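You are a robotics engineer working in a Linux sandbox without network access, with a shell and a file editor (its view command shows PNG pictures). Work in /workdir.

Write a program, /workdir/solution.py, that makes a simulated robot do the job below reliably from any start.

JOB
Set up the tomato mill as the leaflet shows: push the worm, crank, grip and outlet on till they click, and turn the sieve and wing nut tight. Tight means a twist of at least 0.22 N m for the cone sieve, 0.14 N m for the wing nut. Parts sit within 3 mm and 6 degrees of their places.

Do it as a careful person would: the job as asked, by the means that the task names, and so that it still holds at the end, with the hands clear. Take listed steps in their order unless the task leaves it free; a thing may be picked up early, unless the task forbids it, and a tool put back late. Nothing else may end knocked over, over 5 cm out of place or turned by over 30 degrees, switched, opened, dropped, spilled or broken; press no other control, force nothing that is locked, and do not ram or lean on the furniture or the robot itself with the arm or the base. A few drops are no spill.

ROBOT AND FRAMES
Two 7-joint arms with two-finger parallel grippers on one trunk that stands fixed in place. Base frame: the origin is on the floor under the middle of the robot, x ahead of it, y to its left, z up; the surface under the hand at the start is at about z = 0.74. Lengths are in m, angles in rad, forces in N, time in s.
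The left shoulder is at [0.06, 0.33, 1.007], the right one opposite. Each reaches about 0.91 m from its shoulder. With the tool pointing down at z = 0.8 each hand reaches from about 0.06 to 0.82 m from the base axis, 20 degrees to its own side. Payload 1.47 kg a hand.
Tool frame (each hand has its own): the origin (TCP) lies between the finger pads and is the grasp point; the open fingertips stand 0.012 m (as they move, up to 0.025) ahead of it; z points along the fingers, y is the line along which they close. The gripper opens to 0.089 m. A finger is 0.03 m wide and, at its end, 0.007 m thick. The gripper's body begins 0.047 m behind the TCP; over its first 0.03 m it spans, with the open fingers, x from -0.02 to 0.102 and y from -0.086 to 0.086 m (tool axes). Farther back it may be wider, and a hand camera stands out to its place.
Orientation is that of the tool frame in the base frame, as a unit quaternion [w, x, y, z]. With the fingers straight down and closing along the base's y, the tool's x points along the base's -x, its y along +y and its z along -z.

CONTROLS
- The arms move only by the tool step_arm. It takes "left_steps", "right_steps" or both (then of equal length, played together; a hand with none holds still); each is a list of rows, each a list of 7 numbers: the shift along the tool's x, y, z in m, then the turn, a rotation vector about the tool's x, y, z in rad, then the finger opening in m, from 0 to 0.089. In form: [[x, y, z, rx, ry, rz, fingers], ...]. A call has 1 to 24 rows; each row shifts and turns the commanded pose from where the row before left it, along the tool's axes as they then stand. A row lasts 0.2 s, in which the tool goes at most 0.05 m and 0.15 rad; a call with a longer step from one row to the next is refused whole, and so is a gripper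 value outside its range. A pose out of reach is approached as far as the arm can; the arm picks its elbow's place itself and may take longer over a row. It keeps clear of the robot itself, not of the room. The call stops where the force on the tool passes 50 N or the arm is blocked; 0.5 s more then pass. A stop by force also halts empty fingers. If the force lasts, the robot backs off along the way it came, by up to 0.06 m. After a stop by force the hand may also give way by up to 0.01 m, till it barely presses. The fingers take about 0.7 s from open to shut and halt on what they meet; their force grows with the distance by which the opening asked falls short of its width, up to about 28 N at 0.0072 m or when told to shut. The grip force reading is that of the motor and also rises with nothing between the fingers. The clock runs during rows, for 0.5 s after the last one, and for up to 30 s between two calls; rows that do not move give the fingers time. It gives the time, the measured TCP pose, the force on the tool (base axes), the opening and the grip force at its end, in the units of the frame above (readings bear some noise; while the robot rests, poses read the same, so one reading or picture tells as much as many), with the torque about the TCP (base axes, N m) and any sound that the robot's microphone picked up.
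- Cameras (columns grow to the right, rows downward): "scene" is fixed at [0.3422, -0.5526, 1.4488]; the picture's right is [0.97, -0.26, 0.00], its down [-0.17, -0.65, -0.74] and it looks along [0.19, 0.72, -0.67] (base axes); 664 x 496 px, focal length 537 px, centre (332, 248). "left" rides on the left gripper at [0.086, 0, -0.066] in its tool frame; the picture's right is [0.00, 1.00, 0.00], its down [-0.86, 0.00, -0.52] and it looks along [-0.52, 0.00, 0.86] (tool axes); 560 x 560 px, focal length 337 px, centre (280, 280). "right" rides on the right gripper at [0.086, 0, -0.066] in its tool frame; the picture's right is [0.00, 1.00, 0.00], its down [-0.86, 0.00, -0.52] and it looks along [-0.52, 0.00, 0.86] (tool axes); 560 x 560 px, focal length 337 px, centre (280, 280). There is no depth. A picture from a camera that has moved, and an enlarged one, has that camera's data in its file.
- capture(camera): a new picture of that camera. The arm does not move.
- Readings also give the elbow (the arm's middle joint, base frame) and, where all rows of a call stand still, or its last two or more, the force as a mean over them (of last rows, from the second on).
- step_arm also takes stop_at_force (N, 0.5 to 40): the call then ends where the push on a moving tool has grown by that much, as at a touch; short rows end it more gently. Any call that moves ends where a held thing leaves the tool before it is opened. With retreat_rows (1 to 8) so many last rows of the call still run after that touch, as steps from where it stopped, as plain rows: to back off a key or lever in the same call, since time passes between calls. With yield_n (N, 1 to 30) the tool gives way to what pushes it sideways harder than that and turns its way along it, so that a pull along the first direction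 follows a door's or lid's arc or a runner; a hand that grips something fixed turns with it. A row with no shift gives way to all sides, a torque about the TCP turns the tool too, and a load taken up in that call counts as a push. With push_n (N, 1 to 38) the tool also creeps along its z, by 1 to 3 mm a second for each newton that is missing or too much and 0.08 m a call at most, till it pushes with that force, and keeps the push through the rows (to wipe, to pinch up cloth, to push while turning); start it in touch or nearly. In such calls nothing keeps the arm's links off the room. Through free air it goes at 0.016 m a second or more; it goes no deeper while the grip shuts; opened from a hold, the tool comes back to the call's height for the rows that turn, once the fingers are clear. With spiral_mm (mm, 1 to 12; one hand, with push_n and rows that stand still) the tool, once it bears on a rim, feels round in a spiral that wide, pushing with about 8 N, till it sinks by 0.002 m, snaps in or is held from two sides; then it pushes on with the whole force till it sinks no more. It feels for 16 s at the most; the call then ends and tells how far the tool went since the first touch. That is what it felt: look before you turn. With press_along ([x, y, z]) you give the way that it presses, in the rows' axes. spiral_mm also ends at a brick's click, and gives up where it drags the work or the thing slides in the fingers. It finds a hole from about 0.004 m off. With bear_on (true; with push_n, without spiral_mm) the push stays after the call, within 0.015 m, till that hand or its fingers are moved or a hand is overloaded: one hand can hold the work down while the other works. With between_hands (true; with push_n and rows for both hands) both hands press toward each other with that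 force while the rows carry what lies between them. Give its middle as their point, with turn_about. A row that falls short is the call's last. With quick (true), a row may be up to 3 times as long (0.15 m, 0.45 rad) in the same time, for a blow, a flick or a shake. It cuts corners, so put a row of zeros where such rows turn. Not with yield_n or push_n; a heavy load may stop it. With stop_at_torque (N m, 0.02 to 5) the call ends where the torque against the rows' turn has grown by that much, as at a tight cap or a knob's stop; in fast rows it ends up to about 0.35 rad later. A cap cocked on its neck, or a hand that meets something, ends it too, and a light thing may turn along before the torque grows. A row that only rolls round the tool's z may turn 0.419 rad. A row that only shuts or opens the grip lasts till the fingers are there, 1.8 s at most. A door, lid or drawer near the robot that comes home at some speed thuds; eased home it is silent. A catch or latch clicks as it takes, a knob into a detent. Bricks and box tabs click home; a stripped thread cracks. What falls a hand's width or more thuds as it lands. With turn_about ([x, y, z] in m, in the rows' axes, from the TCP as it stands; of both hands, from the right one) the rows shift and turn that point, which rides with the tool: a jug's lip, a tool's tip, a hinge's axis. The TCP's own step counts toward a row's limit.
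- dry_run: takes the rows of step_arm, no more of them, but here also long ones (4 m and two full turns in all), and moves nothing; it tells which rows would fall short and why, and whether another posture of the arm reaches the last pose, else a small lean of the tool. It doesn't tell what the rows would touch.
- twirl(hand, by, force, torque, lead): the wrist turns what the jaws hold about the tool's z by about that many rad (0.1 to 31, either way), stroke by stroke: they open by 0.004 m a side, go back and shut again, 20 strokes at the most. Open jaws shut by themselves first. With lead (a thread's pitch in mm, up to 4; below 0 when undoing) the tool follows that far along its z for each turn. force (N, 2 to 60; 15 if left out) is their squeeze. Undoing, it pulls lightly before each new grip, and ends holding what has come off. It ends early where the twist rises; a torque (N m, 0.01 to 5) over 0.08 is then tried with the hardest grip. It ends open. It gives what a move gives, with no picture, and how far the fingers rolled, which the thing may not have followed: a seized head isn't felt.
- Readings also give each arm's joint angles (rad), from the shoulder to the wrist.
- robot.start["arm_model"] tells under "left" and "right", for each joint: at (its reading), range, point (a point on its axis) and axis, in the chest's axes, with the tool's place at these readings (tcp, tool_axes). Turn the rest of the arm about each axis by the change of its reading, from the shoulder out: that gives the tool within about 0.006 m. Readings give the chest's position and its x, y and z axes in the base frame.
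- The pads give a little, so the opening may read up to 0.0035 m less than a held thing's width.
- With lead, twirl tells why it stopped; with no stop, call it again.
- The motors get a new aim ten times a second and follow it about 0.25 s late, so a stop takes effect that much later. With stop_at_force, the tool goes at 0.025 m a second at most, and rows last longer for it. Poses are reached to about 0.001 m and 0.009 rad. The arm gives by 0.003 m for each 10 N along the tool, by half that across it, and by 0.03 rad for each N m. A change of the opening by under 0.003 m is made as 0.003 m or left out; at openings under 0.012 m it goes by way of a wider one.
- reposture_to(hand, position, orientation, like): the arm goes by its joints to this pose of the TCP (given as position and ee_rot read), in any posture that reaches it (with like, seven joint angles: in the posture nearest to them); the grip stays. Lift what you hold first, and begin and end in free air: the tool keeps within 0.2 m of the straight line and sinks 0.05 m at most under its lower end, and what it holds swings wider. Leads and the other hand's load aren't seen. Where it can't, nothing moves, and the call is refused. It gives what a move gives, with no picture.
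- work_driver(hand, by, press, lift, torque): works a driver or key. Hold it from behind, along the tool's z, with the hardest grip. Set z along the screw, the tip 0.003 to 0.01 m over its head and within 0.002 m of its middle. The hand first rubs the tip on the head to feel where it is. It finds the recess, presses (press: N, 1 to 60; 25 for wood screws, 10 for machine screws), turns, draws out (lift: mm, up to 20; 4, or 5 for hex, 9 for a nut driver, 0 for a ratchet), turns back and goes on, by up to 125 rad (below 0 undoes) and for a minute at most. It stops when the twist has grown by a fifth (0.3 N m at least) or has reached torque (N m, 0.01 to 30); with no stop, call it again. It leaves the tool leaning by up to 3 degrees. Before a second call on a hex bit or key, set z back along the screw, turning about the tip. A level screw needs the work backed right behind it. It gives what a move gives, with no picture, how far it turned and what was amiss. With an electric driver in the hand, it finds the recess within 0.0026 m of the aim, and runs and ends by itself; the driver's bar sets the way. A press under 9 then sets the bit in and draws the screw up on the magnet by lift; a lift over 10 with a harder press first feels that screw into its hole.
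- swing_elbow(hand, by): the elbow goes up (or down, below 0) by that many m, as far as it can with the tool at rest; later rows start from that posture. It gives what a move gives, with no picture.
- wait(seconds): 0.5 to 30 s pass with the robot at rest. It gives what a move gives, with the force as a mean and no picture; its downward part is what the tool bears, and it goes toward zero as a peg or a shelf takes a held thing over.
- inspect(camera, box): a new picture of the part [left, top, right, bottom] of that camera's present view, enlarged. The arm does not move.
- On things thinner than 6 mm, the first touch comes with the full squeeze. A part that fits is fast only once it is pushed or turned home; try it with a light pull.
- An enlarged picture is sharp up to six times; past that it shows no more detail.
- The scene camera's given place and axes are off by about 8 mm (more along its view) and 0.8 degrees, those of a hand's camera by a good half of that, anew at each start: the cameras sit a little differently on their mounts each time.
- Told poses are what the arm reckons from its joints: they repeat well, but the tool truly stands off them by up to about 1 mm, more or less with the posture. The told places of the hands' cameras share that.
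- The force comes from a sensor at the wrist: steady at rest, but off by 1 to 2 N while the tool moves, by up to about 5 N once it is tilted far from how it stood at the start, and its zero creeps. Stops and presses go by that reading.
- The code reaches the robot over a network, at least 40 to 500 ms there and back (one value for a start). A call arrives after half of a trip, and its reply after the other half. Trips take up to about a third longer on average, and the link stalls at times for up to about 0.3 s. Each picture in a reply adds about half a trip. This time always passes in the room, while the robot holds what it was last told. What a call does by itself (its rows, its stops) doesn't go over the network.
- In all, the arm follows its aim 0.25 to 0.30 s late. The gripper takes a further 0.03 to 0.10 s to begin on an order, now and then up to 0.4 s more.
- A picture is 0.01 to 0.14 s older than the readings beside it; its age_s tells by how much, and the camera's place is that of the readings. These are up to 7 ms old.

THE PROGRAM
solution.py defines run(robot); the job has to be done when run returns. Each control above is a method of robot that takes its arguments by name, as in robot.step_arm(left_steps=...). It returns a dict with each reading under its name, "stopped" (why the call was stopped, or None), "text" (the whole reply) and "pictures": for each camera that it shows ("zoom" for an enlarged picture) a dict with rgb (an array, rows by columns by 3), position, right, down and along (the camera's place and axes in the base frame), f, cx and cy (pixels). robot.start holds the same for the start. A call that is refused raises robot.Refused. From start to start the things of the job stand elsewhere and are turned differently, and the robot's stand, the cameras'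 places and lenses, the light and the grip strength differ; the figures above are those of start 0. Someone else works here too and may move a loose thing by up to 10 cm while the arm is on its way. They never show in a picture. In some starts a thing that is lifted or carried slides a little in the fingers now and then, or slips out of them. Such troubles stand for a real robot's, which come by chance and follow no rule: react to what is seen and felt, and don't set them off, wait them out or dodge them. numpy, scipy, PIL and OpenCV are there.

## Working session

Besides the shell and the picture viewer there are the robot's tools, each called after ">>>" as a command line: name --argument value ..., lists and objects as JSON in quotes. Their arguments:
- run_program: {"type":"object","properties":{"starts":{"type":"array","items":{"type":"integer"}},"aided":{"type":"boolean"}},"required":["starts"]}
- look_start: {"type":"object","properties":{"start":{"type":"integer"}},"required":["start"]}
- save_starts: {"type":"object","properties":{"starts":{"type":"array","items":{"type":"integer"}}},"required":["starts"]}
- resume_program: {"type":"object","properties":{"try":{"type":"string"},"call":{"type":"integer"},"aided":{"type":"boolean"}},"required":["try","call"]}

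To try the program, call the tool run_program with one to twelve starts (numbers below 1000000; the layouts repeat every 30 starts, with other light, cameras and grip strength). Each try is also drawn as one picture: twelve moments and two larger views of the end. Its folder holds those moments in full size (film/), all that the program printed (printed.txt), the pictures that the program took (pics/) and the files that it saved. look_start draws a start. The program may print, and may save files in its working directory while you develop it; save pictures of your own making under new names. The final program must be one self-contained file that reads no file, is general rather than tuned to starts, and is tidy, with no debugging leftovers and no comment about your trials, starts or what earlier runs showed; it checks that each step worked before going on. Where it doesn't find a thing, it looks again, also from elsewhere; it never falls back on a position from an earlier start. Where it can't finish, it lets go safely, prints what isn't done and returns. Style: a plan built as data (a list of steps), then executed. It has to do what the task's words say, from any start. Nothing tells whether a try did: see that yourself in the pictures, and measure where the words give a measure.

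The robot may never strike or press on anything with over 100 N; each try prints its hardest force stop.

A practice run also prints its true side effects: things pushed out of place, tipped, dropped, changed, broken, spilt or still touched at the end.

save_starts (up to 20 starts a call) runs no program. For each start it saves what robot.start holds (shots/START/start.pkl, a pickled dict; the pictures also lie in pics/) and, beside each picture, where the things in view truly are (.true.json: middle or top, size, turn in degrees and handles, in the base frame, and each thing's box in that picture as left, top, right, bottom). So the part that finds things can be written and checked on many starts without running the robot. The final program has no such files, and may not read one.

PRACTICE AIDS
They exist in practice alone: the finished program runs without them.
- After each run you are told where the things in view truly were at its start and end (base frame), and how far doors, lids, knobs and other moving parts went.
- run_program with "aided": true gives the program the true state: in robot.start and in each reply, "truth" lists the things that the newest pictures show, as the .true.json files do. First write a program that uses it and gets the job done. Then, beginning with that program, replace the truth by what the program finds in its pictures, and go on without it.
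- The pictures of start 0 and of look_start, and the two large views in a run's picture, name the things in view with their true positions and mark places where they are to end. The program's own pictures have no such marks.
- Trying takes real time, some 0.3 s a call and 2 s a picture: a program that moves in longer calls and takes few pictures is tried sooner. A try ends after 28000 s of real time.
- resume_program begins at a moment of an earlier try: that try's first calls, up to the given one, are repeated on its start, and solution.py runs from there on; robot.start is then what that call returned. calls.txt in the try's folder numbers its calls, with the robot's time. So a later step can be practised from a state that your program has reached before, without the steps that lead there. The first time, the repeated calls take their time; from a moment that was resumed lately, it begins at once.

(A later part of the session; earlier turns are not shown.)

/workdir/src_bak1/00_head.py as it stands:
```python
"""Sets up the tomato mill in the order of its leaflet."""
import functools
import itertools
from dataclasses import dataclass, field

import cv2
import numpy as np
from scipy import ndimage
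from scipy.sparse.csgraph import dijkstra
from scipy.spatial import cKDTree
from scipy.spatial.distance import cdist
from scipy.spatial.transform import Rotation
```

View /workdir/v/m1.png

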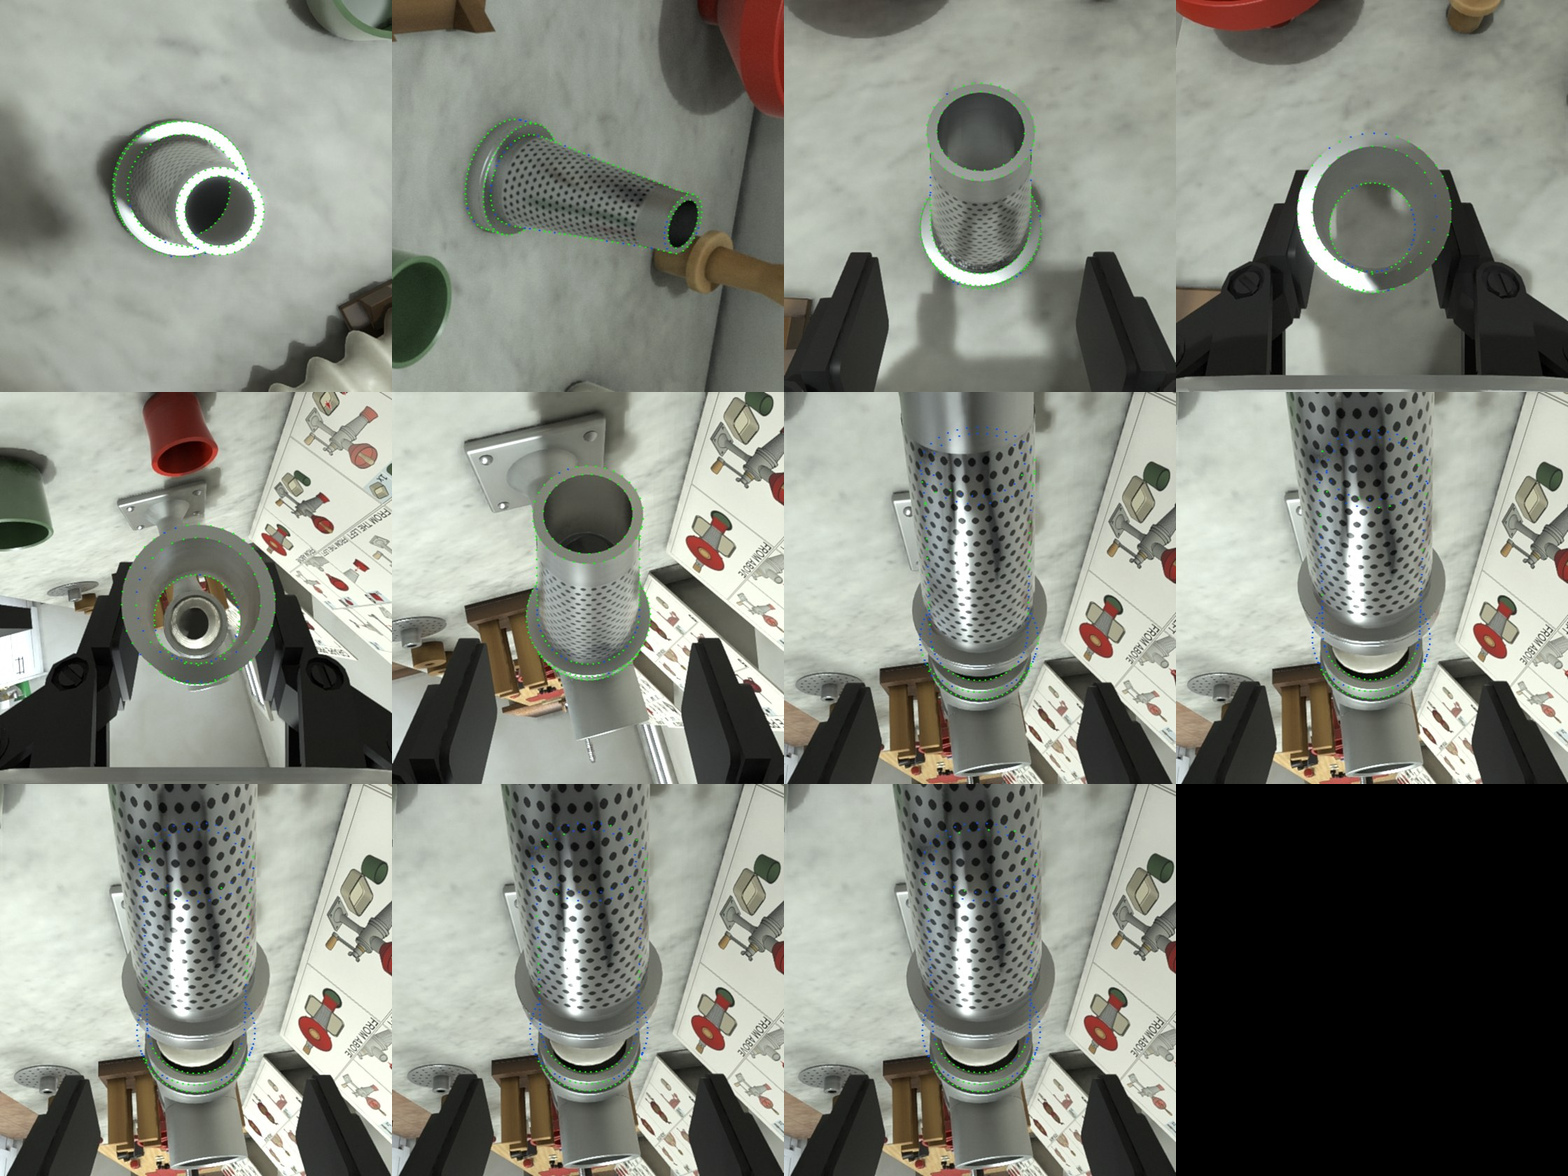

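```bash
cd /workdir && grep -h "on mill" runs/048*/log.txt | cut -c1-100; ./lg 048_start2 150 | sed -n '/===== turn the wing/,/nut done/p' | grep -vE " wait |reposture" | head -64;  ./lg 048_start2 150 | sed -n '/===== turn the wing/,/nut done/p' | grep twist | tr '\n' ' '; ./lg 048_start2 150 | sed -n '/===== turn the wing/,/nut done/p' | tail -22
```

```text
[ 71] on mill worm 0.55 107 [-1.42 -0.12 50.82] tilt 1.2 roll -16.4 middle [-0.4  75.74 -1.1 ]
[ 90] on mill worm 0.55 58 [ 2.05 -0.58 -2.88] tilt 1.6 roll -99.2 middle [-0.33 22.03  0.98]
[ 91] on mill worm 0.60 69 [-0.27  0.11  0.53] tilt 0.1 roll -10.7 middle [-0.3  25.48  0.42]
[121] on mill bush 0.81 184 [ 1.57 -0.12 -0.41] tilt 0.5 roll -0.1 middle [  0.01 -50.59  -1.61]
[ 71] on mill worm 0.48 61 [-1.52 -0.12 50.37] tilt 1.7 roll -68.1 middle [ 0.05 75.27 -1.92]
[ 89] on mill worm 0.56 64 [-0.26 -0.19  0.38] tilt 0.2 roll -26.8 middle [-0.03 25.33 -0.02]
[143] on mill bush 0.83 181 [ 1.36 -0.45 -0.67] tilt 0.5 roll -59.8 middle [ -0.46 -50.33  -1.4 ]
[171] on mill crank 0.64 199 [0.15 0.04 2.43] tilt 0.2 roll -1.0 middle [ -0.74 -83.72 -45.15]
[172] on mill crank 0.67 197 [0.01 0.13 2.65] tilt 0.1 roll -1.0 middle [ -0.69 -83.92 -45.02]
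[187] on mill crank 0.58 152 [ 0.65 -0.01 -0.99] tilt 0.4 roll -3.3 middle [ -2.7  -80.63 -45.39]
[237] on mill wing nut 0.79 206 [0.45 0.65 2.56] tilt 0.5 roll 54.8 middle [  0.69 -91.51  -0.52]
[336] on mill wing nut 0.75 199 [ 0.36  1.63 -0.11] tilt 0.2 roll 55.0 middle [  1.53 -88.84  -0.36]
[387] on mill grip 0.90 143 [-0.45 -0.35 -0.91] tilt 0.1 roll 134.8 middle [  -5.62 -103.99  -89.34]
[410] on mill sieve 0.72 140 [-0.3   0.4   7.46] tilt 1.4 roll -105.1 middle [ -0.05 109.55  -0.99]
[476] on mill sieve 0.37 148 [2.49 0.48 0.04] tilt 1.3 roll -0.0 middle [ -0.68 102.12  -1.24]
[532] on mill sieve 0.36 144 [ 2.73  0.26 -0.7 ] tilt 1.9 roll 0.0 middle [  0.02 101.37  -0.92]
[568] on mill sieve 0.35 144 [ 2.53 -0.06 -0.  ] tilt 2.1 roll -0.0 middle [  0.35 102.06  -0.58]
[569] on mill sieve 0.35 144 [ 2.56 -0.09  0.11] tilt 2.2 roll -0.1 middle [  0.38 102.17  -0.52]
[570] on mill sieve 0.36 144 [ 2.71 -0.33 -0.82] tilt 1.7 roll -0.0 middle [  0.34 101.25  -1.06]
[104] on mill worm 0.48 59 [-3.89  1.12 52.72] tilt 2.1 roll 13.7 middle [-0.14 77.59 -0.25]
[123] on mill worm 0.41 75 [-0.05 -1.23  1.53] tilt 0.4 roll 8.9 middle [ 0.4  26.48  0.4 ]
[174] on mill bush 0.84 185 [ 1.42 -0.13 -0.29] tilt 0.5 roll 90.4 middle [ -0.15 -50.71  -1.46]
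[212] on mill crank 0.12 201 [0. 0. 0.] tilt 0.0 roll -0.0 middle [ -0.04 -81.3  -45.  ]
[187] ===== turn the wing nut tight
[187] > put_on (wing nut)
[187] < handling (wing nut . . ()) (Way(2.11 left w20 tilt40 at [-111. -65. -130.] z [ 0.49 0.42 -0.77]) Way(1.13 left w20 tilt40 at [ -0. -80. 0.] z 
[187] < handling (wing nut . . (hopper outlet cup grip sieve dish pusher)) (Way(0.40 left w20 tilt40 at [-111. -65. -130.] z [ 0.49 0.42 -0.77]) Way(1
[187] > set_aside (grip (.))
[187] < handling (grip . .) (Way(0.03 left w25 tilt20 at [-206. -105. -130.] z [-0.3 0.17 -0.94]) Way(0.26 left w25 tilt20 at [-210. 20. -129.] z [-0.
[187] > pick (grip Way(0.03 left w25 tilt20 at [-206. -105. -130.] z [-0.3 0.17 -0.94]))
 190 t=357.9 l p=[-177.06 -120.55 -19.73] F=[ 0.1 -0.6 -0.3] M=[ 0.11 0.05 -0.02] g=41.5/0.0 
[191] close_look left grip 0.9 [445.11 115.44 768.13] moved [0.66 0. ]
[192] < glance (left) False cpu 0.2
[194] close_look right cup 0.7 [544.87 345.05 761.52] moved [3.35 0. ]
[195] close_look right sieve 0.68 [505.98 457.59 794.47] moved [0.59 0. ]
[196] close_look right dish 0.76 [713.23 558.27 756.72] moved [2.23 0.04]
[197] close_look right pusher 0.77 [580.24 620.22 795.91] moved [0.68 0. ]
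[197] < glance (right) False cpu 1.3
 198 t=362.0 l p=[-180.75 -118.63 -31.11] F=[-0.2 -0.6 -0.3] M=[ 0.12 0.01 -0.02] g=41.5/0.0 
 199 t=364.7 l {stop_at_force: 5} p=[-194.88 -109.85 -77.61] F=[-0.3 -1.1 -0.1] M=[ 0.18 -0.01 -0.05] g=41.5/0.1 
 200 t=365.9 l p=[-195.68 -109.35 -77.71] F=[ 0.1 -0.7 0. ] M=[ 0.11 0.05 -0.02] g=24.0/27.9 
 201 t=367.8 l p=[-195.35 -109.63 -36.71] F=[-0.2 -0.6 -0.5] M=[ 0.12 0.01 -0.03] g=24.0/27.7 
[202] load grip 0.8790223445202255 change in tool [-0.59 -0.15 -0.88 -0.61 1.06 0.15] middle [-205.63 -103.97 -60.54]
[202] TRUTH crank grip [-205.67 -104.4 -60.47] yaw 45.0 tilt 0 {}
[202] > put_down (left .)
[202] > line_up (left .)
[205] load grip 0.8908905154309287 change in tool [ 0.15 0.04 -0.08 0.04 -0.12 -0.07] middle [-209.46 20. -76.41]
[205] TRUTH crank grip [-209.67 19.6 -75.47] yaw 45.0 tilt 1 {}
 206 t=372.6 l p=[-199.63 13.65 -60.29] F=[ 0. -0.6 -0.4] M=[ 0.12 0.03 -0.02] g=24.0/28.0 
[206] < line_up (left .) . cpu 0.9
[206] > slide (left . . .)
 207 t=375.7 l {stop_at_force: 4} p=[-199.41 13.23 -77.89] F=[-0.1 -0.6 0.1] M=[ 0.12 0.02 -0.03] g=24.0/28.2 STOP | stopped in row 11 (left hand): dF
[207] < slide (left . . .) True cpu 0.0
 208 t=376.8 l p=[-199.41 13.23 -77.89] F=[-0.2 -0.5 -0.1] M=[ 0.1 0. -0.02] g=36.0/0.0 
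 209 t=378.4 l p=[-181.19 2.84 -22.07] F=[-0.2 -0.6 -0.4] M=[ 0.12 0.01 -0.04] g=36.0/0.0 
[210] close_look left grip 0.9 [440.35 238.81 768.25] moved [0.72 0. ]
[210] < set_aside (grip (.)) True cpu 10.8
[210] < handling (wing nut . . ()) (Way(0.41 left w20 tilt40 at [-111. -65. -130.] z [ 0.49 0.42 -0.77]) Way(1.09 left w20 tilt40 at [ -0. -80. 0.] z 
[210] > pick (wing nut Way(0.41 left w20 tilt40 at [-111. -65. -130.] z [ 0.49 0.42 -0.77])
[213] close_look left wing nut 0.79 [539.47 155.96 751.89] moved [1.1 0.15]
[215] close_look left cup 0.79 [545.39 347.87 761.73] moved [6.21 0. ]
[215] < glance (left) True cpu 0.5
turn the wing nut tight: a part has been moved
[215] SNAPSHOT setback real 627s cpu 112s
[215] > put_on (wing nut)
[215] < handling (wing nut . . ()) (Way(0.36 left w20 tilt40 at [-111. -65. -130.] z [ 0.49 0.42 -0.77]) Way(1.19 left w20 tilt40 at [ -0. -80. 0.] z 
[215] > pick (wing nut Way(0.36 left w20 tilt40 at [-111. -65. -130.] z [ 0.49 0.42 -0.77])
[218] close_look left wing nut 0.76 [539.46 155.91 751.88] moved [1.06 0.14]
[219] < glance (left) False cpu 0.2
[219] < glance (right) False cpu 0.0
 220 t=389.4 l p=[-138.8 -87.8 -62.05] F=[-0.5 -0.6 -0.2] M=[ 0.12 -0.09 -0.02] g=36.0/0.0 
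 221 t=392.0 l {stop_at_force: 5} p=[-115.06 -65.68 -100.27] F=[-0.4 -0.7 -0.2] M=[ 0.15 -0.07 0. ] g=36.0/0.2 
 222 t=392.9 l {stop_at_force: 4} p=[-116.06 -68.58 -98.37] F=[-0.1 -0.6 -0.4] M=[ 0.15 -0.05 0. ] g=36.0/0.1 
 223 t=393.8 l {stop_at_force: 4} p=[-115.06 -66.88 -99.57] F=[-0.3 -0.6 -0.4] M=[ 0.15 -0.08 0. ] g=36.0/0.1 
 224 t=395.1 l p=[-115.76 -65.98 -99.67] F=[-0.3 -0.6 -0.4] M=[ 0.15 -0.07 0. ] g=20.0/28.1 
 225 t=396.7 l p=[-115.97 -66.53 -59.37] F=[-0.1 -0.6 -0.7] M=[ 0.16 -0.06 0. ] g=20.0/27.8 
[226] load wing nut 0.7287216433088992 change in tool [-0.43 -0.11 -0.34 -0.38 0.77 -0.16] middle [-111.6 -62.79 -77.38]
[226] TRUTH wing nut [-112.67 -64.4 -76.47] yaw 41.0 tilt 0 {}
[226] > line_up (left .)
[231] load wing nut 0.7950126535598417 change in tool [ 0.43 -0.09 -0.32 -0.25 -0.74 0.12] middle [ 0.34 -115.58 1.01]
[231] TRUTH wing nut [ -0.67 -116.4 1.53] yaw -1.0 tilt 90 {}
 232 t=407.1 l p=[ -5.47 -127.51 3.29] F=[-0.3 -0.9 -0.5] M=[ 0.15 -0.06 -0.01] g=20.0/28.1 
 233 t=408.0 l p=[ -3.77 -127.61 3.19] F=[-0.2 -0.9 -0.8] M=[ 0.18 -0.08 -0.01] g=20.0/28.3 
[233] < line_up (left .) . cpu 0.9
[233] > slide (left . . .)
 234 t=410.7 l {stop_at_force: 4} p=[ -4.18 -109.61 3.06] F=[-0.4 -3.6 -0.4] M=[ 0.18 -0.06 -0.01] g=20.0/27.7 
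[234] < slide (left . . .) True cpu 0.0
[251] twist 0.019 [252] twist 0.011 [258] twist 0.037 [259] twist 0.001 [265] twist 0.015 [266] twist 0.001 [272] twist 0.040 [273] twist -0.000 [279] twist 0.020 [280] twist 0.011 [287] twist 0.015 [288] twist 0.001 [295] twist 0.218 [296] twist 0.011 [300] twist 0.310 [301] twist 0.000 [304] twist -0.019 [305] twist 0.011 [309] twist 0.163 [310] twist -0.022 [313] twist 0.038 [314] twist -0.031 [318] twist 0.270 [319] twist -0.010 [322] twist 0.002 [323] twist -0.021 [327] twist 0.269 [328] twist -0.042 [332] twist 0.210 [333] twist -0.032  323 t=618.1 r p=[ -3.94 -106.8 5.84] F=[0. 0.2 0.2] M=[-0.04 0.02 0. ] g=55.5/0.0 
[323] twist -0.021
 324 t=619.6 r p=[ -7.24 -107.59 4.94] F=[-0.8 1. 0.7] M=[-0.11 0.04 -0.16] g=55.5/0.0 
 325 t=620.9 r p=[ -7.44 -108.09 3.94] F=[-0.4 0.3 0.1] M=[-0.04 0.01 -0.04] g=19.5/27.7 
 326 t=628.0 r {stop_at_torque: 0.36000000000000004} p=[ -4.14 -107.5 6.64] F=[-1.3 0.9 -3.6] M=[-0.21 -0.24 0.03] g=19.5/27.6 
 327 t=629.4 r {stop_at_torque: 0.36000000000000004} p=[ -3.94 -107.4 6.94] F=[-3. -0.3 -2.2] M=[-0.1 -0.24 0.03] g=20.0/28.2 STOP | stopped in row 4 
[327] twist 0.269
 328 t=630.6 r p=[ -3.94 -107.4 6.94] F=[0. 0.6 0.4] M=[-0.08 0.04 -0.02] g=56.0/0.1 
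[328] twist -0.042
 329 t=632.3 r p=[ -7.24 -107.39 3.94] F=[0. 0.9 0.6] M=[-0.09 0.04 -0.06] g=56.0/0.0 
 330 t=633.6 r p=[ -6.84 -107.69 3.54] F=[-0.3 0.4 0.2] M=[-0.04 0.03 -0.03] g=20.0/28.2 
 331 t=641.1 r {stop_at_torque: 0.36000000000000004} p=[ -3.64 -107.6 5.84] F=[-1.6 2.1 -6. ] M=[-0.15 -0.32 0. ] g=19.5/27.9 
 332 t=642.4 r {stop_at_torque: 0.36000000000000004} p=[ -3.24 -107.5 5.94] F=[-3.3 -0.4 -3.4] M=[-0.09 -0.18 0.04] g=20.0/28.0 STOP | stopped in row 
[332] twist 0.210
 333 t=644.0 r p=[ -3.14 -107.5 6.14] F=[0.1 0.2 0.4] M=[-0.07 0.03 0.01] g=56.0/0.0 
[333] twist -0.032
 334 t=645.9 r p=[ -7.04 -107.59 3.74] F=[-0.2 0.2 0.1] M=[-0.02 -0.01 -0.01] g=56.0/0.1 
 335 t=647.4 r p=[ -45.68 -149.56 23.14] F=[-0.2 0.5 0.2] M=[-0.03 0.01 -0.06] g=56.0/0.2 
[335] > check (wing nut)
[336] on mill wing nut 0.75 199 [ 0.36 1.63 -0.11] tilt 0.2 roll 55.0 middle [ 1.53 -88.84 -0.36]
[336] TRUTH wing nut [ -0.67 -89.4 0.53] yaw 0.0 tilt 90 {}
[336] SNAPSHOT wing nut done real 1042s cpu 117s
```

```bash
cd /workdir && ./lg 048_start2 230 | sed -e 's/0.36000000000000004/.36/' | awk '$1>=285 && $1<=323' | grep -v twist; grep -h "g=.*/2[0-9]\|g=.*/3[0-9]" runs/048_start[13]/log.txt | sed 's/.*g=[0-9.]*\///' | cut -c1-2 | sort | uniq -c
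```

```text
 285 t=509.0 r p=[ -6.84 -108.29 3.74] F=[-0.3 -0.3 0.2] M=[-0.02 0.04 0. ] g=19.5/28.0 
 286 t=514.5 r {stop_at_torque: .36} p=[ -4.04 -108.1 6.54] F=[-1.9 -0.1 -0.4] M=[-0.01 0. 0.02] g=19.5/27.6 
 287 t=519.9 r {stop_at_torque: .36} p=[ -0.04 -108.1 7.84] F=[-3.2 0.6 -1.6] M=[-0.07 0.01 -0.01] g=19.5/27.4 
 288 t=521.2 r p=[ 0.86 -108.6 8.84] F=[-0.1 0.3 0.1] M=[-0.03 0. 0. ] g=55.5/0.1 
 289 t=522.2 r p=[ -0.75 -120.1 20.64] F=[0. 0.3 0.1] M=[-0.02 0.01 0.01] g=55.5/0.1 
 290 t=525.4 r {stop_at_force: 12} p=[ 43.65 -119.24 21.54] F=[-0.2 -0.8 0.3] M=[-0.02 0. 0.02] g=56.0/0.6 
 291 t=527.1 r p=[ -0.34 -107.6 8.64] F=[ 0. 0.5 -0.3] M=[-0.02 0.01 0.01] g=55.5/0.0 
 292 t=530.1 r p=[ -5.84 -108.3 3.04] F=[-0.1 0.5 0. ] M=[-0.01 0.01 -0.05] g=55.5/0.0 
 293 t=531.4 r p=[ -6.04 -108.6 2.94] F=[-0.4 -0.8 0.1] M=[-0.05 0.01 -0.03] g=19.5/27.9 
 294 t=538.1 r {stop_at_torque: .36} p=[ -3.74 -108.2 5.74] F=[3. 1.9 2.7] M=[-0.11 -0.25 -0.01] g=19.5/27.9 
 295 t=539.4 r {stop_at_torque: .36} p=[ -3.44 -108.2 5.74] F=[1. 0.6 1.9] M=[-0.05 -0.23 -0.03] g=20.0/27.8 STOP | stopped in row 4 (right hand): the torque grew by the amount asked; the commanded pose is now the 
 296 t=540.6 r p=[ -3.44 -108.2 5.74] F=[ 0. 0.3 -0.2] M=[ 0. -0.01 0. ] g=56.0/0.1 
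 297 t=542.5 r p=[ -6.84 -108.49 3.34] F=[-0.1 0.2 0. ] M=[ 0. 0. -0.04] g=56.0/0.0 
 298 t=543.8 r p=[ -7.14 -107.99 3.54] F=[-0.6 0.3 0. ] M=[-0.04 0. -0.06] g=20.0/27.8 
 299 t=550.9 r {stop_at_torque: .36} p=[ -3.74 -107.4 5.84] F=[-1.1 1.2 -6.4] M=[-0.2 -0.4 0.03] g=19.5/27.7 
 300 t=552.3 r {stop_at_torque: .36} p=[ -3.64 -107.3 6.14] F=[-3.9 -1.1 -4.5] M=[-0.15 -0.27 0.04] g=20.5/28.0 STOP | stopped in row 4 (right hand): the torque grew by the amount asked; the commanded pose is now t
 301 t=554.0 r p=[ -3.34 -107.2 6.74] F=[0. 0.4 0. ] M=[-0.03 0. -0.03] g=56.0/0.0 
 302 t=555.6 r p=[ -6.94 -108.59 4.04] F=[0.4 0. 0.4] M=[-0.02 0.05 0.02] g=56.0/0.0 
 303 t=556.9 r p=[ -7.14 -107.59 3.54] F=[0.4 0.4 1.1] M=[-0.01 -0.02 -0.05] g=20.0/28.0 
 304 t=565.3 r {stop_at_torque: .36} p=[ -3.84 -107.4 5.84] F=[ 0.4 1.1 -0.8] M=[-0.06 0.02 -0.05] g=19.5/28.1 STOP | stopped in row 24 (right hand): the torque grew by the amount asked; the commanded pose is now t
 305 t=567.0 r p=[ -3.84 -107.4 5.74] F=[-0.1 0.3 0. ] M=[-0.02 -0.01 -0.03] g=55.5/0.1 
 306 t=568.5 r p=[ -6.64 -108.09 4.64] F=[-0.3 0.5 0.3] M=[-0.03 0.03 -0.07] g=55.5/0.0 
 307 t=570.1 r p=[ -7.44 -107.99 3.84] F=[-0.3 0.6 0.2] M=[-0.04 0. -0.08] g=19.5/28.2 
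 308 t=578.4 r {stop_at_torque: .36} p=[ -3.94 -107.3 6.34] F=[-1.3 1. -4. ] M=[-0.18 -0.19 0.01] g=19.5/27.9 
 309 t=579.7 r {stop_at_torque: .36} p=[ -3.84 -107.3 6.64] F=[-2.1 0.1 -2.3] M=[-0.07 -0.14 -0.01] g=20.0/28.0 STOP | stopped in row 3 (right hand): the torque grew by the amount asked; the commanded pose is now t
 310 t=581.0 r p=[ -3.84 -107.3 6.64] F=[0.1 0.3 0.3] M=[-0.04 0.02 -0.01] g=56.0/0.1 
 311 t=582.7 r p=[ -6.74 -108.19 4.14] F=[-0.2 0.3 0.4] M=[-0.04 0.02 -0.04] g=56.0/0.2 
 312 t=584.0 r p=[ -6.84 -108.09 3.74] F=[-0.2 0.2 0.3] M=[-0.05 0.05 -0.03] g=19.5/27.8 
 313 t=591.7 r {stop_at_torque: .36} p=[ -3.84 -107.5 6.04] F=[-1.1 -0.9 -2.9] M=[-0.11 -0.02 -0.03] g=19.5/28.0 STOP | stopped in row 24 (right hand): the torque grew by the amount asked; the commanded pose is now
 314 t=593.0 r p=[ -3.84 -107.5 6.14] F=[0. 0.2 0.4] M=[-0.05 0.03 -0.01] g=55.5/0.2 
 315 t=594.6 r p=[ -7.74 -107.89 3.54] F=[-0.1 0.4 0.2] M=[-0.04 0.02 -0.06] g=55.5/0.0 
 316 t=595.9 r p=[ -7.34 -107.79 3.84] F=[0.2 0.3 0.7] M=[-0.04 -0.01 -0.03] g=19.5/27.9 
 317 t=603.0 r {stop_at_torque: .36} p=[ -3.64 -107.3 5.94] F=[ 0. 1. -5.9] M=[-0.23 -0.37 -0.04] g=19.5/27.9 
 318 t=604.3 r {stop_at_torque: .36} p=[ -3.64 -107.3 6.34] F=[-2.7 -1.3 -3.7] M=[-0.12 -0.24 -0.06] g=20.0/27.7 STOP | stopped in row 4 (right hand): the torque grew by the amount asked; the commanded pose is now 
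 319 t=606.0 r p=[ -3.14 -107.5 6.74] F=[-0.1 0.2 0.2] M=[-0.02 0.01 -0.01] g=56.0/0.1 
 320 t=607.7 r p=[ -7.44 -107.89 3.94] F=[-0.1 0.3 0.5] M=[-0.04 0.04 -0.04] g=56.0/0.0 
 321 t=609.0 r p=[ -6.84 -107.39 3.54] F=[0.1 0.4 2.5] M=[-0.03 0.04 -0.04] g=20.0/28.1 
 322 t=616.9 r {stop_at_torque: .36} p=[ -3.94 -106.8 5.84] F=[-0.2 0.2 -0.2] M=[-0.05 0. -0.01] g=19.5/27.7 STOP | stopped in row 24 (right hand): the torque grew by the amount asked; the commanded pose is now the
 323 t=618.1 r p=[ -3.94 -106.8 5.84] F=[0. 0.2 0.2] M=[-0.04 0.02 0. ] g=55.5/0.0 
     61 27
     28 28
```

```bash
cd /workdir && wc -l src/*.py && cat mk.sh && cat src/00_head.py src/10_frames.py src/85_plan.py src/90_run.py
```

```text
    14 src/00_head.py
    69 src/10_frames.py
   121 src/20_shapes.py
   126 src/25_parts.py
    32 src/27_hand.py
   146 src/30_fit.py
   169 src/32_find.py
    55 src/40_chain.py
   106 src/42_body.py
   148 src/44_room.py
    84 src/46_grasps.py
   123 src/50_rig.py
   112 src/55_bench.py
   133 src/60_look.py
   345 src/70_carry.py
   226 src/80_fit.py
    47 src/85_plan.py
     6 src/90_run.py
  2062 total
#!/bin/bash
cd /workdir; cat src/[0-8]*.py devtail.py $1 > solution.py; python -m py_compile solution.py
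"""Sets up the tomato mill in the order of its leaflet."""
import functools
import itertools
import re
from dataclasses import dataclass

import cv2
import numpy as np
from scipy import ndimage
from scipy.sparse.csgraph import dijkstra
from scipy.spatial import cKDTree
from scipy.spatial.distance import cdist
from scipy.spatial.transform import Rotation

# ---------------------------------------------------------------- frames

X, Y, Z = np.eye(3)
MM = 0.001
TABLE = 0.74
HANDS = ("left", "right")


def unit(v):
    v = np.asarray(v, float)
    return v / np.maximum(np.linalg.norm(v, axis=-1, keepdims=True), 1e-12)


def pose(position=(0, 0, 0), rotation=np.eye(3)):
    T = np.eye(4)
    T[:3, :3], T[:3, 3] = rotation, position
    return T


def shift(x=0.0, y=0.0, z=0.0):
    return pose((x, y, z))


def turn(vector):
    return pose(rotation=cv2.Rodrigues(np.array(vector, float))[0])


def aimed(position, z, x):
    """The pose whose z axis is z and whose x axis lies nearest to x."""
    z = unit(z)
    y = unit(np.cross(z, x))
    return pose(position, np.column_stack([np.cross(y, z), y, z]))


def inverse(T):
    return pose(-T[:3, :3].T @ T[:3, 3], T[:3, :3].T)


def apply(T, points):
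    return np.asarray(points, float) @ T[:3, :3].T + T[:3, 3]


def twist(six):
    """The pose made of a shift (first three numbers) and a rotation vector."""
    return pose(six[:3]) @ turn(six[3:])


def untwist(T):
    return np.r_[T[:3, 3], Rotation.from_matrix(T[:3, :3]).as_rotvec()]


def apart(A, B):
    """Distance and angle between two poses."""
    step = untwist(inverse(A) @ B)
    return np.linalg.norm(step[:3]), np.linalg.norm(step[3:])


def between(A, B, step, angle):
    """Poses on the straight way from A (left out) to B."""
    distance, turned = apart(A, B)
    count = int(max(1, np.ceil(distance / step), np.ceil(turned / angle)))
    whole = untwist(inverse(A) @ B)
    return [A @ twist(whole * k / count) for k in range(1, count + 1)]


def angle_of(a, b):
    return np.arccos(np.clip(unit(a) @ unit(b), -1, 1))


# ---------------------------------------------------------------- the plan

TRIES = 7


@dataclass
class Step:
    words: str
    actions: tuple      # methods of the Fitter; each raises a Setback if it did not work
    part: Part = None


PLAN = [
    Step("find the mill and its parts", ("find_mill", "survey")),
    Step("push the worm in till it clicks", ("put_on", "lead_on", "click", "check"), WORM),
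    Step("slide the bush on the shaft", ("put_on", "check"), BUSH),
    Step("push the crank on till it clicks", ("put_on", "true_up", "click", "check"), CRANK),
    Step("turn the wing nut tight", ("put_on", "tighten", "check"), NUT),
    Step("push the grip on till it clicks", ("put_on", "click", "check"), GRIP),
    Step("turn the sieve tight", ("put_on", "tighten", "check"), SIEVE),
    Step("push the outlet on till it clicks", ("put_on", "click", "check"), OUTLET),
    Step("set the hopper in the throat", ("put_on", "check"), HOPPER),
    Step("stand the pusher in the hopper", ("put_on", "check"), PUSHER),
    Step("set the cup under the outlet", ("put_on", "true_up", "check"), CUP),
    Step("set the dish under the sieve", ("put_on", "true_up", "check"), DISH),
    Step("see that the cup is still in its place", ("put_on", "check"), CUP),
]
LAST = Step("take the hands clear", ("withdraw",))


def carry_out(fitter, step):
    """Goes through a step's actions, and takes them up again after a setback; tells whether it is done."""
    done, arguments = 0, [step.part] if step.part else []
    for attempt in range(TRIES):
        try:
            if attempt and step.part:
                fitter.take_stock(step.part)
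                done *= step.part in fitter.mounted
            for action in step.actions[done:]:
                getattr(fitter, action)(*arguments)
                done += 1
            return True
        except Setback as setback:
            print(f"{step.words}: {setback}")
    return False


def run(robot):
    fitter = Fitter(Rig(robot))
    undone = list(itertools.dropwhile(lambda step: carry_out(fitter, step), PLAN))
    if fitter.mill is not None and not carry_out(fitter, LAST):
        undone.append(LAST)
    print("Not done: " + "; ".join(step.words for step in undone) if undone else "The tomato mill is set up.")
```

```bash
cd /workdir && cat src/70_carry.py
```

```text
# ---------------------------------------------------------------- laying out ways

HOVER = 0.06    # the hand comes to a part, and leaves it, straight over this distance
LIFT = 0.04
AHEAD = 0.012   # a part is lined up this far before it meets its place
SAG = 0.007     # a part that sags in the fingers may touch the counter this much too soon


def backed(*distances):
    """Moves of the tool against its z. A move is a pair: one in the room, then one in the tool's frame."""
    return [(np.eye(4), shift(z=-distance)) for distance in distances]


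def drawn(direction, *distances):
    return [(pose(direction * distance), np.eye(4)) for distance in distances]


def screwed(T, *angles):
    """Moves round the z axis of a pose, the way that tightens a thread."""
    return [(T @ turn(-Z * angle) @ inverse(T), np.eye(4)) for angle in angles]


def staged(tools, moves):
    return np.stack([outer @ tools @ inner for outer, inner in moves], -3)


@dataclass
class Berths:
    """Poses any one of which will do for a part, what each costs, and how far the part is led to it."""
    poses: np.ndarray
    costs: np.ndarray = 0.0
    run_up: np.ndarray = None


@dataclass
class Way:
    """Tool poses for one hand to go through, for a part at place, with the posture in which to begin."""
    cost: float = np.inf
    hand: str = None
    grasp: Grasp = None
    place: np.ndarray = None
    tools: np.ndarray = None
    posture: np.ndarray = None
    each: np.ndarray = np.inf   # what the way would cost with each of the berths that were on offer


def total(ways):
    return sum(way.cost for way in ways)


def wake(part, place, run_up):
    """The balls through which a part passes on its way to a place; the crank swings when it is let go."""
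    poses = [pose(run_up * share) @ place for share in (0, 0.5, 1)]
    if part is CRANK and abs(run_up[2]) < MM:
        poses += [aimed(place[:3, 3] - 0.005 * Y, place[:3, 2], (np.sin(angle), 0, -np.cos(angle)))
                  for angle in np.radians(degrees(-80, 80, 10))]
    return swept(np.array(poses), load_balls(part))


class Planner(Lookout):
    """Lays out ways for the hands, without moving them."""

    def rooms(self, hand, without):
        """The rooms that count for a way: firm things, things that could be pushed, and all of them."""
        firm = [(shape, T) for shape, T in self.things(*without, *self.loose()) if shape is not LEAFLET]
        light = [(shape, T) for shape, T in self.things(*without, *self.mounted) if shape not in (MILL, WORM_REST)]
        return self.room(firm), self.room(light), self.room(firm + light, other(hand), self.home(other(hand)))

    def way(self, hand, rooms, grasp, berths, moves):
        """The handiest way to lead a grasp through the moves, with its part in one of the berths."""
        (firm, light, whole), balls = rooms, hand_balls(grasp.opening)
        tools = staged(berths.poses @ grasp.tool, moves)
        costs = np.where(tools[:, :, 2, 2].max(1) < 0.25, berths.costs + grasp.cost / 2, np.inf)
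        free = np.isfinite(costs)
        costs[free] += 0.5 * crowding(firm.around(tools[free], balls).min(1) - 0.0005, 0.012)
        free = np.isfinite(costs)
        costs[free] += 2 * crowding(light.around(tools[free], balls, counter=False).min(1) - 0.003, 0.02)
        free = np.flatnonzero(np.isfinite(costs))
        reach, q = follow(self.rig.arms[hand], whole, tools[free], self.rig.joints(hand))
        if not np.isfinite(reach).any():
            return Way()
        costs[free] += reach
        best = np.argmin(costs)
        return Way(costs[best], hand, grasp, berths.poses[best], tools[best], q[np.argmin(costs[free])], costs)

    def best_way(self, grasps, berths, moves, without):
        rooms = {hand: self.rooms(hand, without) for hand in HANDS}
        return min((self.way(hand, rooms[hand], grasp, berths, moves) for hand in HANDS for grasp in grasps),
                   key=lambda way: way.cost)

    def unblocked(self, part, berths, without):
        """The berths, with a cost added where loose parts stand in the part's own path."""
        room = self.room([(each.shape, self.poses[each]) for each in self.loose(*without)])
        paths = np.array([wake(part, place, berths.run_up) for place in berths.poses])
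        clearance = room.clearance(paths[..., :3], paths[0, :, 3], counter=False)
        return Berths(berths.poses, berths.costs + 2 * crowding(clearance - 0.003, 0.015), berths.run_up)

    def placing(self, hand, rooms, grasp, berths):
        moves = drawn(berths.run_up, 1, 0.5) + backed(0, HOVER / 2, HOVER)
        return self.way(hand, rooms, grasp, berths, moves)

    def handling(self, part, sources, berths, without=()):
        """The two handiest ways by which to take the part from one of the sources and put it in a berth."""
        best, each, without = (Way(), Way()), np.inf, (part, *without)
        berths = self.unblocked(part, berths, without)
        for hand in sorted(HANDS, reverse=bool(sources.poses[0, 1, 3] + berths.poses[0, 1, 3] < 0.1)):
            rooms = self.rooms(hand, without)
            for grasp in GRASPS[part]:
                put = self.placing(hand, rooms, grasp, berths)
                if put.cost < total(best):
                    take = self.way(hand, rooms, grasp, sources, backed(HOVER, HOVER / 2, 0) + drawn(Z, LIFT))
                    best, each = min(best, (take, put), key=total), np.minimum(each, take.each + put.cost)
        best[0].each = each
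        return best

    def bulk_of(self, ways):
        """The balls through which hand and arm pass on the ways."""
        return np.concatenate([balls for way in ways for arm in [self.rig.arms[way.hand]] for balls in
                               (swept(way.tools, hand_balls(way.grasp.opening)), np.c_[arm.bulk(way.posture)[0], arm.radii])])

    def free_spots(self, part, up, keep_clear=np.zeros((0, 4))):
        """Berths on the counter with room round them, away from the mill and from the given balls."""
        rest = resting(part, up)
        body = apply(rest, part.shape.corners)
        offsets = np.array(list(itertools.product(np.arange(-0.25, 0.11, 0.02), np.arange(-0.18, 0.41, 0.02))))
        spots = offsets + self.mill[:2, 3]
        taken = np.concatenate([apply(T, shape.skin[::len(shape.skin) // 400 + 1]) for shape, T in self.things(part)])
        radius = np.linalg.norm(body[:, :2], axis=1).max()
        space = cKDTree(taken[:, :2]).query(spots)[0] - radius
        inside = np.minimum(offsets - WORKTOP[0], WORKTOP[1] - offsets).min(1) - radius
        low = keep_clear[keep_clear[:, 2] - keep_clear[:, 3] < body[:, 2].max() + 0.03]
        spared = (cdist(spots, low[:, :2]) - low[:, 3]).min(1, initial=1.0) - radius
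        from_work = np.hypot(offsets[:, 0], offsets[:, 1] - np.clip(offsets[:, 1], -0.2, 0.22))
        costs = (2 * crowding(space - 0.012, 0.09) + crowding(inside - 0.015, 0.07) + 2 * crowding(spared - 0.01, 0.04)
                 + 4 * np.maximum(0.2 - from_work, 0) + 0.5 * np.linalg.norm(spots - (0.45, 0.1), axis=1))
        chosen = []
        for number in np.argsort(costs):
            if len(chosen) < 6 and all(np.linalg.norm(spots[number] - spots[k]) > 0.07 for k in chosen):
                chosen.append(number)
        poses = [shift(*spots[k]) @ turn(Z * yaw) @ rest for k in chosen for yaw in np.radians(degrees(0, 330, 30))]
        return Berths(np.array(poses), np.repeat(costs[chosen], 12), 2 * AHEAD * Z)


# ---------------------------------------------------------------- picking and carrying

class Carrier(Planner):
    """Picks parts up, carries them and leads them to their places."""

    def holder(self, part):
        return next((hand for hand, (load, _) in self.held.items() if load is part), None)

    def lying(self, part):
        """The berths that stand for the part as it lies now."""
        return Berths(self.poses[part] @ spins(part))

    def make_room(self, part, lay_out, also=lambda ways: np.zeros((0, 4))):
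        """The ways that lay_out gives, after loose parts that cramp them have been set aside."""
        ways = lay_out(())
        for _ in range(4):
            if total(ways) < 1.3 * len(ways):
                break
            ideal = lay_out(self.loose(part))
            if not total(ideal) + 1.5 < total(ways):
                break
            balls = np.concatenate([self.bulk_of(ideal), also(ideal)])
            near = {each: self.room([(each.shape, self.poses[each])]).apart_from_things(balls) for each in self.loose(part)}
            if not any(self.set_aside(each, [self.free_spots(each, each.ups[0], balls)])
                       for each in sorted(near, key=near.get) if near[each] < 0.025):
                break
            ways = lay_out(())
        return ways

    def set_aside(self, part, choices, worth=np.inf):
        """Moves a loose part to the handiest of several sets of spots, if that is worth it; tells whether it was."""
        options = [(self.handling(part, self.lying(part), spots), spots) for spots in list(choices)]
        (take, put), spots = min(options, key=lambda option: total(option[0]))
        if not total((take, put)) < worth:
            return False
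        self.pick(part, take)
        self.put_down(take.hand, spots)
        return True

    def stopovers(self, part, berths):
        """For each way that the part can rest: free spots, at the cost of going on from there to the berths."""
        for up in part.ups:
            spots = self.free_spots(part, up)
            take, _ = self.make_room(part, lambda without: self.handling(part, spots, berths, without))
            looks = spots.poses[:, :3, 0 if part.sides else 2:].reshape(len(spots.poses), -1)
            yield Berths(spots.poses, np.where(cdist(looks, looks) < 1e-4, take.each, np.inf).min(1), spots.run_up)

    def fetch(self, part, berths):
        """Takes the part up so that it can go to one of the berths, by way of a free spot if need be."""
        for _ in range(3):
            take, put = self.make_room(part, lambda without: self.handling(part, self.lying(part), berths, without),
                                       lambda ways: wake(part, ways[1].place, berths.run_up))
            if total((take, put)) > 4 and self.set_aside(part, self.stopovers(part, berths), total((take, put))):
                continue
            if np.isfinite(total((take, put))):
                self.pick(part, take)
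                return take.hand
            break
        raise Setback(f"no hand can bring the {part.name} to its place")

    def begin(self, way):
        """Takes a hand to the first pose of a way, with the other one out of it."""
        self.park(other(way.hand))
        if way.hand not in self.held and self.rig.gap(way.hand) > way.grasp.opening + 0.003:
            self.rig.grip(way.hand, way.grasp.opening)
        self.travel(way.hand, way.posture, make_way=False)
        if way.hand not in self.held and self.rig.gap(way.hand) < way.grasp.opening - 0.002:
            self.rig.grip(way.hand, way.grasp.opening)

    def reach_in(self, hand, tool):
        """Leads the open fingers straight to a pose; where they meet something, they come back."""
        rig, outside = self.rig, tool @ shift(z=-HOVER)
        rig.glide(hand, tool @ shift(z=-0.8 * HOVER))
        if not rig.glide(hand, tool, stop_at_force=5)["stopped"]:
            rig.arrive(hand, tool, stop_at_force=4)
        elif apart(rig.tool(hand), tool)[0] > 0.003:
            rig.glide(hand, outside)
            raise Setback(f"the {hand} fingers met something")

    def seize(self, part, way, T):
        """Closes a hand on the part, which has been seen at T."""
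        rig, hand = self.rig, way.hand
        hold = inverse(self.poses[part]) @ way.place @ way.grasp.tool
        self.poses[part] = T
        self.reach_in(hand, T @ hold)
        rig.grip(hand, 0)
        if not 0.3 * way.grasp.width < rig.gap(hand) or abs(rig.gap(hand) - way.grasp.width) > 0.006:
            rig.grip(hand, way.grasp.opening)
            rig.glide(hand, T @ hold @ shift(z=-HOVER))
            raise Setback(f"the fingers did not close on the {part.name}")
        del self.poses[part]
        self.held[hand] = part, inverse(hold)

    def pick(self, part, way):
        rig, hand, was = self.rig, way.hand, self.poses[part]
        self.begin(way)
        score, T = self.close_look(hand, part, was)
        if score < SURE - 0.1:
            self.search(part, was[:3, 3])
        if score < SURE - 0.1 or self.glance(hand) or self.glance(other(hand)):
            raise Setback("a part has been moved")
        self.seize(part, way, T)
        rig.glide(hand, shift(z=LIFT) @ rig.tool(hand), pace=0.008)
        self.look_at_load(hand)

    def still_held(self, hand):
        """Makes sure that the load has not left the fingers."""
        if self.rig.gap(hand) < 1.2 * MM:
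            raise Setback(f"the {self.held[hand][0].name} left the fingers")

    def look_at_load(self, hand):
        """Measures how the part sits in the fingers; gives the share of its edges that bear that out."""
        rig, (part, T) = self.rig, self.held[hand]
        view = rig.picture(hand, apply(rig.tool(hand) @ T, part.shape.middle), part.shape.radius + 0.008)
        view = view or rig.picture(hand)
        self.still_held(hand)
        to_camera, pads = inverse(view.eye.mount), shift(z=fingertip(view.gap) - 0.012)

        def slipped(x):
            return pads @ twist(x) @ inverse(pads) @ T

        sight = Sight(view, part.shape, lambda x: to_camera @ slipped(x), view.cover(self.things()))
        x, support = fit([sight], (0.001, 0.0005, 0.001, 0.02, 0.05, 0.02), (2, 1.2, 0.8, 0.6))
        for start in itertools.product((0, -0.005, 0.005), [0], (0, 0.005), [0], (0, -0.2, 0.2), [0]):
            if support > 0.6:
                break
            wider, more = fit([sight], (0.005, 0.0005, 0.005, 0.03, 0.2, 0.03), (5, 3, 2, 1, 0.6), start)
            if more > support + 0.08:
                x, support = wider, more
        self.held[hand] = part, slipped(x)
        return support

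    def load(self, hand):
        """The pose of the part that a hand holds."""
        return self.rig.tool(hand) @ self.held[hand][1]

    def line_up(self, hand, berths):
        """Carries the load to the run-up to one of the berths; gives that berth, or None if none can be reached."""
        rig = self.rig
        for _ in range(3):
            part, T = self.held[hand]
            grasp = Grasp(inverse(T), rig.gap(hand), min(rig.gap(hand) + 0.012, OPEN))
            way = self.placing(hand, self.rooms(hand, ()), grasp, self.unblocked(part, berths, ()))
            if not np.isfinite(way.cost):
                break
            self.begin(way)
            self.look_at_load(hand)
            distance, angle = apart(inverse(T), inverse(self.held[hand][1]))
            if distance + 0.1 * angle < 0.006:
                rig.arrive(hand, pose(berths.run_up - unit(berths.run_up) * AHEAD / 2) @ way.place
                           @ inverse(self.held[hand][1]))
                return way.place
        return None

    def slide(self, hand, place, direction, slack, feel=True):
        """Leads the load along a direction till it bears at most slack short of a place; tells if it got there."""
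        rig = self.rig

        def left():
            return (place[:3, 3] - self.load(hand)[:3, 3]) @ direction

        for _ in range(5):
            goal = pose(direction * (left() + 0.003)) @ rig.tool(hand)
            rig.glide(hand, goal, pace=0.002, stop_at_force=4)
            self.still_held(hand)
            stuck_at = left()
            if feel and left() > slack:
                rig.push(hand, direction, 5, 10, yield_n=2)
            if feel and left() > max(slack, stuck_at - 0.003):
                rig.push(hand, direction, 6, 2, spiral_mm=3)
            self.still_held(hand)
            if left() <= slack:
                return True
        return False

    def let_go(self, hand, spare=0.012):
        """Opens the fingers and draws the hand straight back."""
        rig, part = self.rig, self.held[hand][0]
        self.poses[part] = self.load(hand)
        del self.held[hand]
        rig.grip(hand, rig.gap(hand) + spare)
        rig.glide(hand, rig.tool(hand) @ shift(z=-HOVER), pace=0.012)

    def put_down(self, hand, spots):
        """Sets the load on the counter in one of the spots."""
        part, T = self.held[hand]
        square = 0 if part.sides else np.arctan2(T[1, 0], T[1, 1])
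        rolls = np.array([turn(Z * (square + half)) for half in ([0] if part.sides == 1 else (0, np.pi))])
        place = self.line_up(hand, Berths(np.concatenate(spots.poses[:, None] @ rolls),
                                          np.repeat(spots.costs, len(rolls)), spots.run_up))
        if place is None:
            raise Setback(f"there is no spot on which to set the {part.name}")
        if not self.slide(hand, place, -Z, SAG, feel=False):
            self.rig.glide(hand, shift(z=LIFT) @ self.rig.tool(hand))
            raise Setback(f"the {part.name} did not come down on the counter")
        self.let_go(hand)
        score, T = self.close_look(hand, part, place)
        self.poses[part] = T
        if score < SURE - 0.1:
            self.search(part, place[:3, 3])
```

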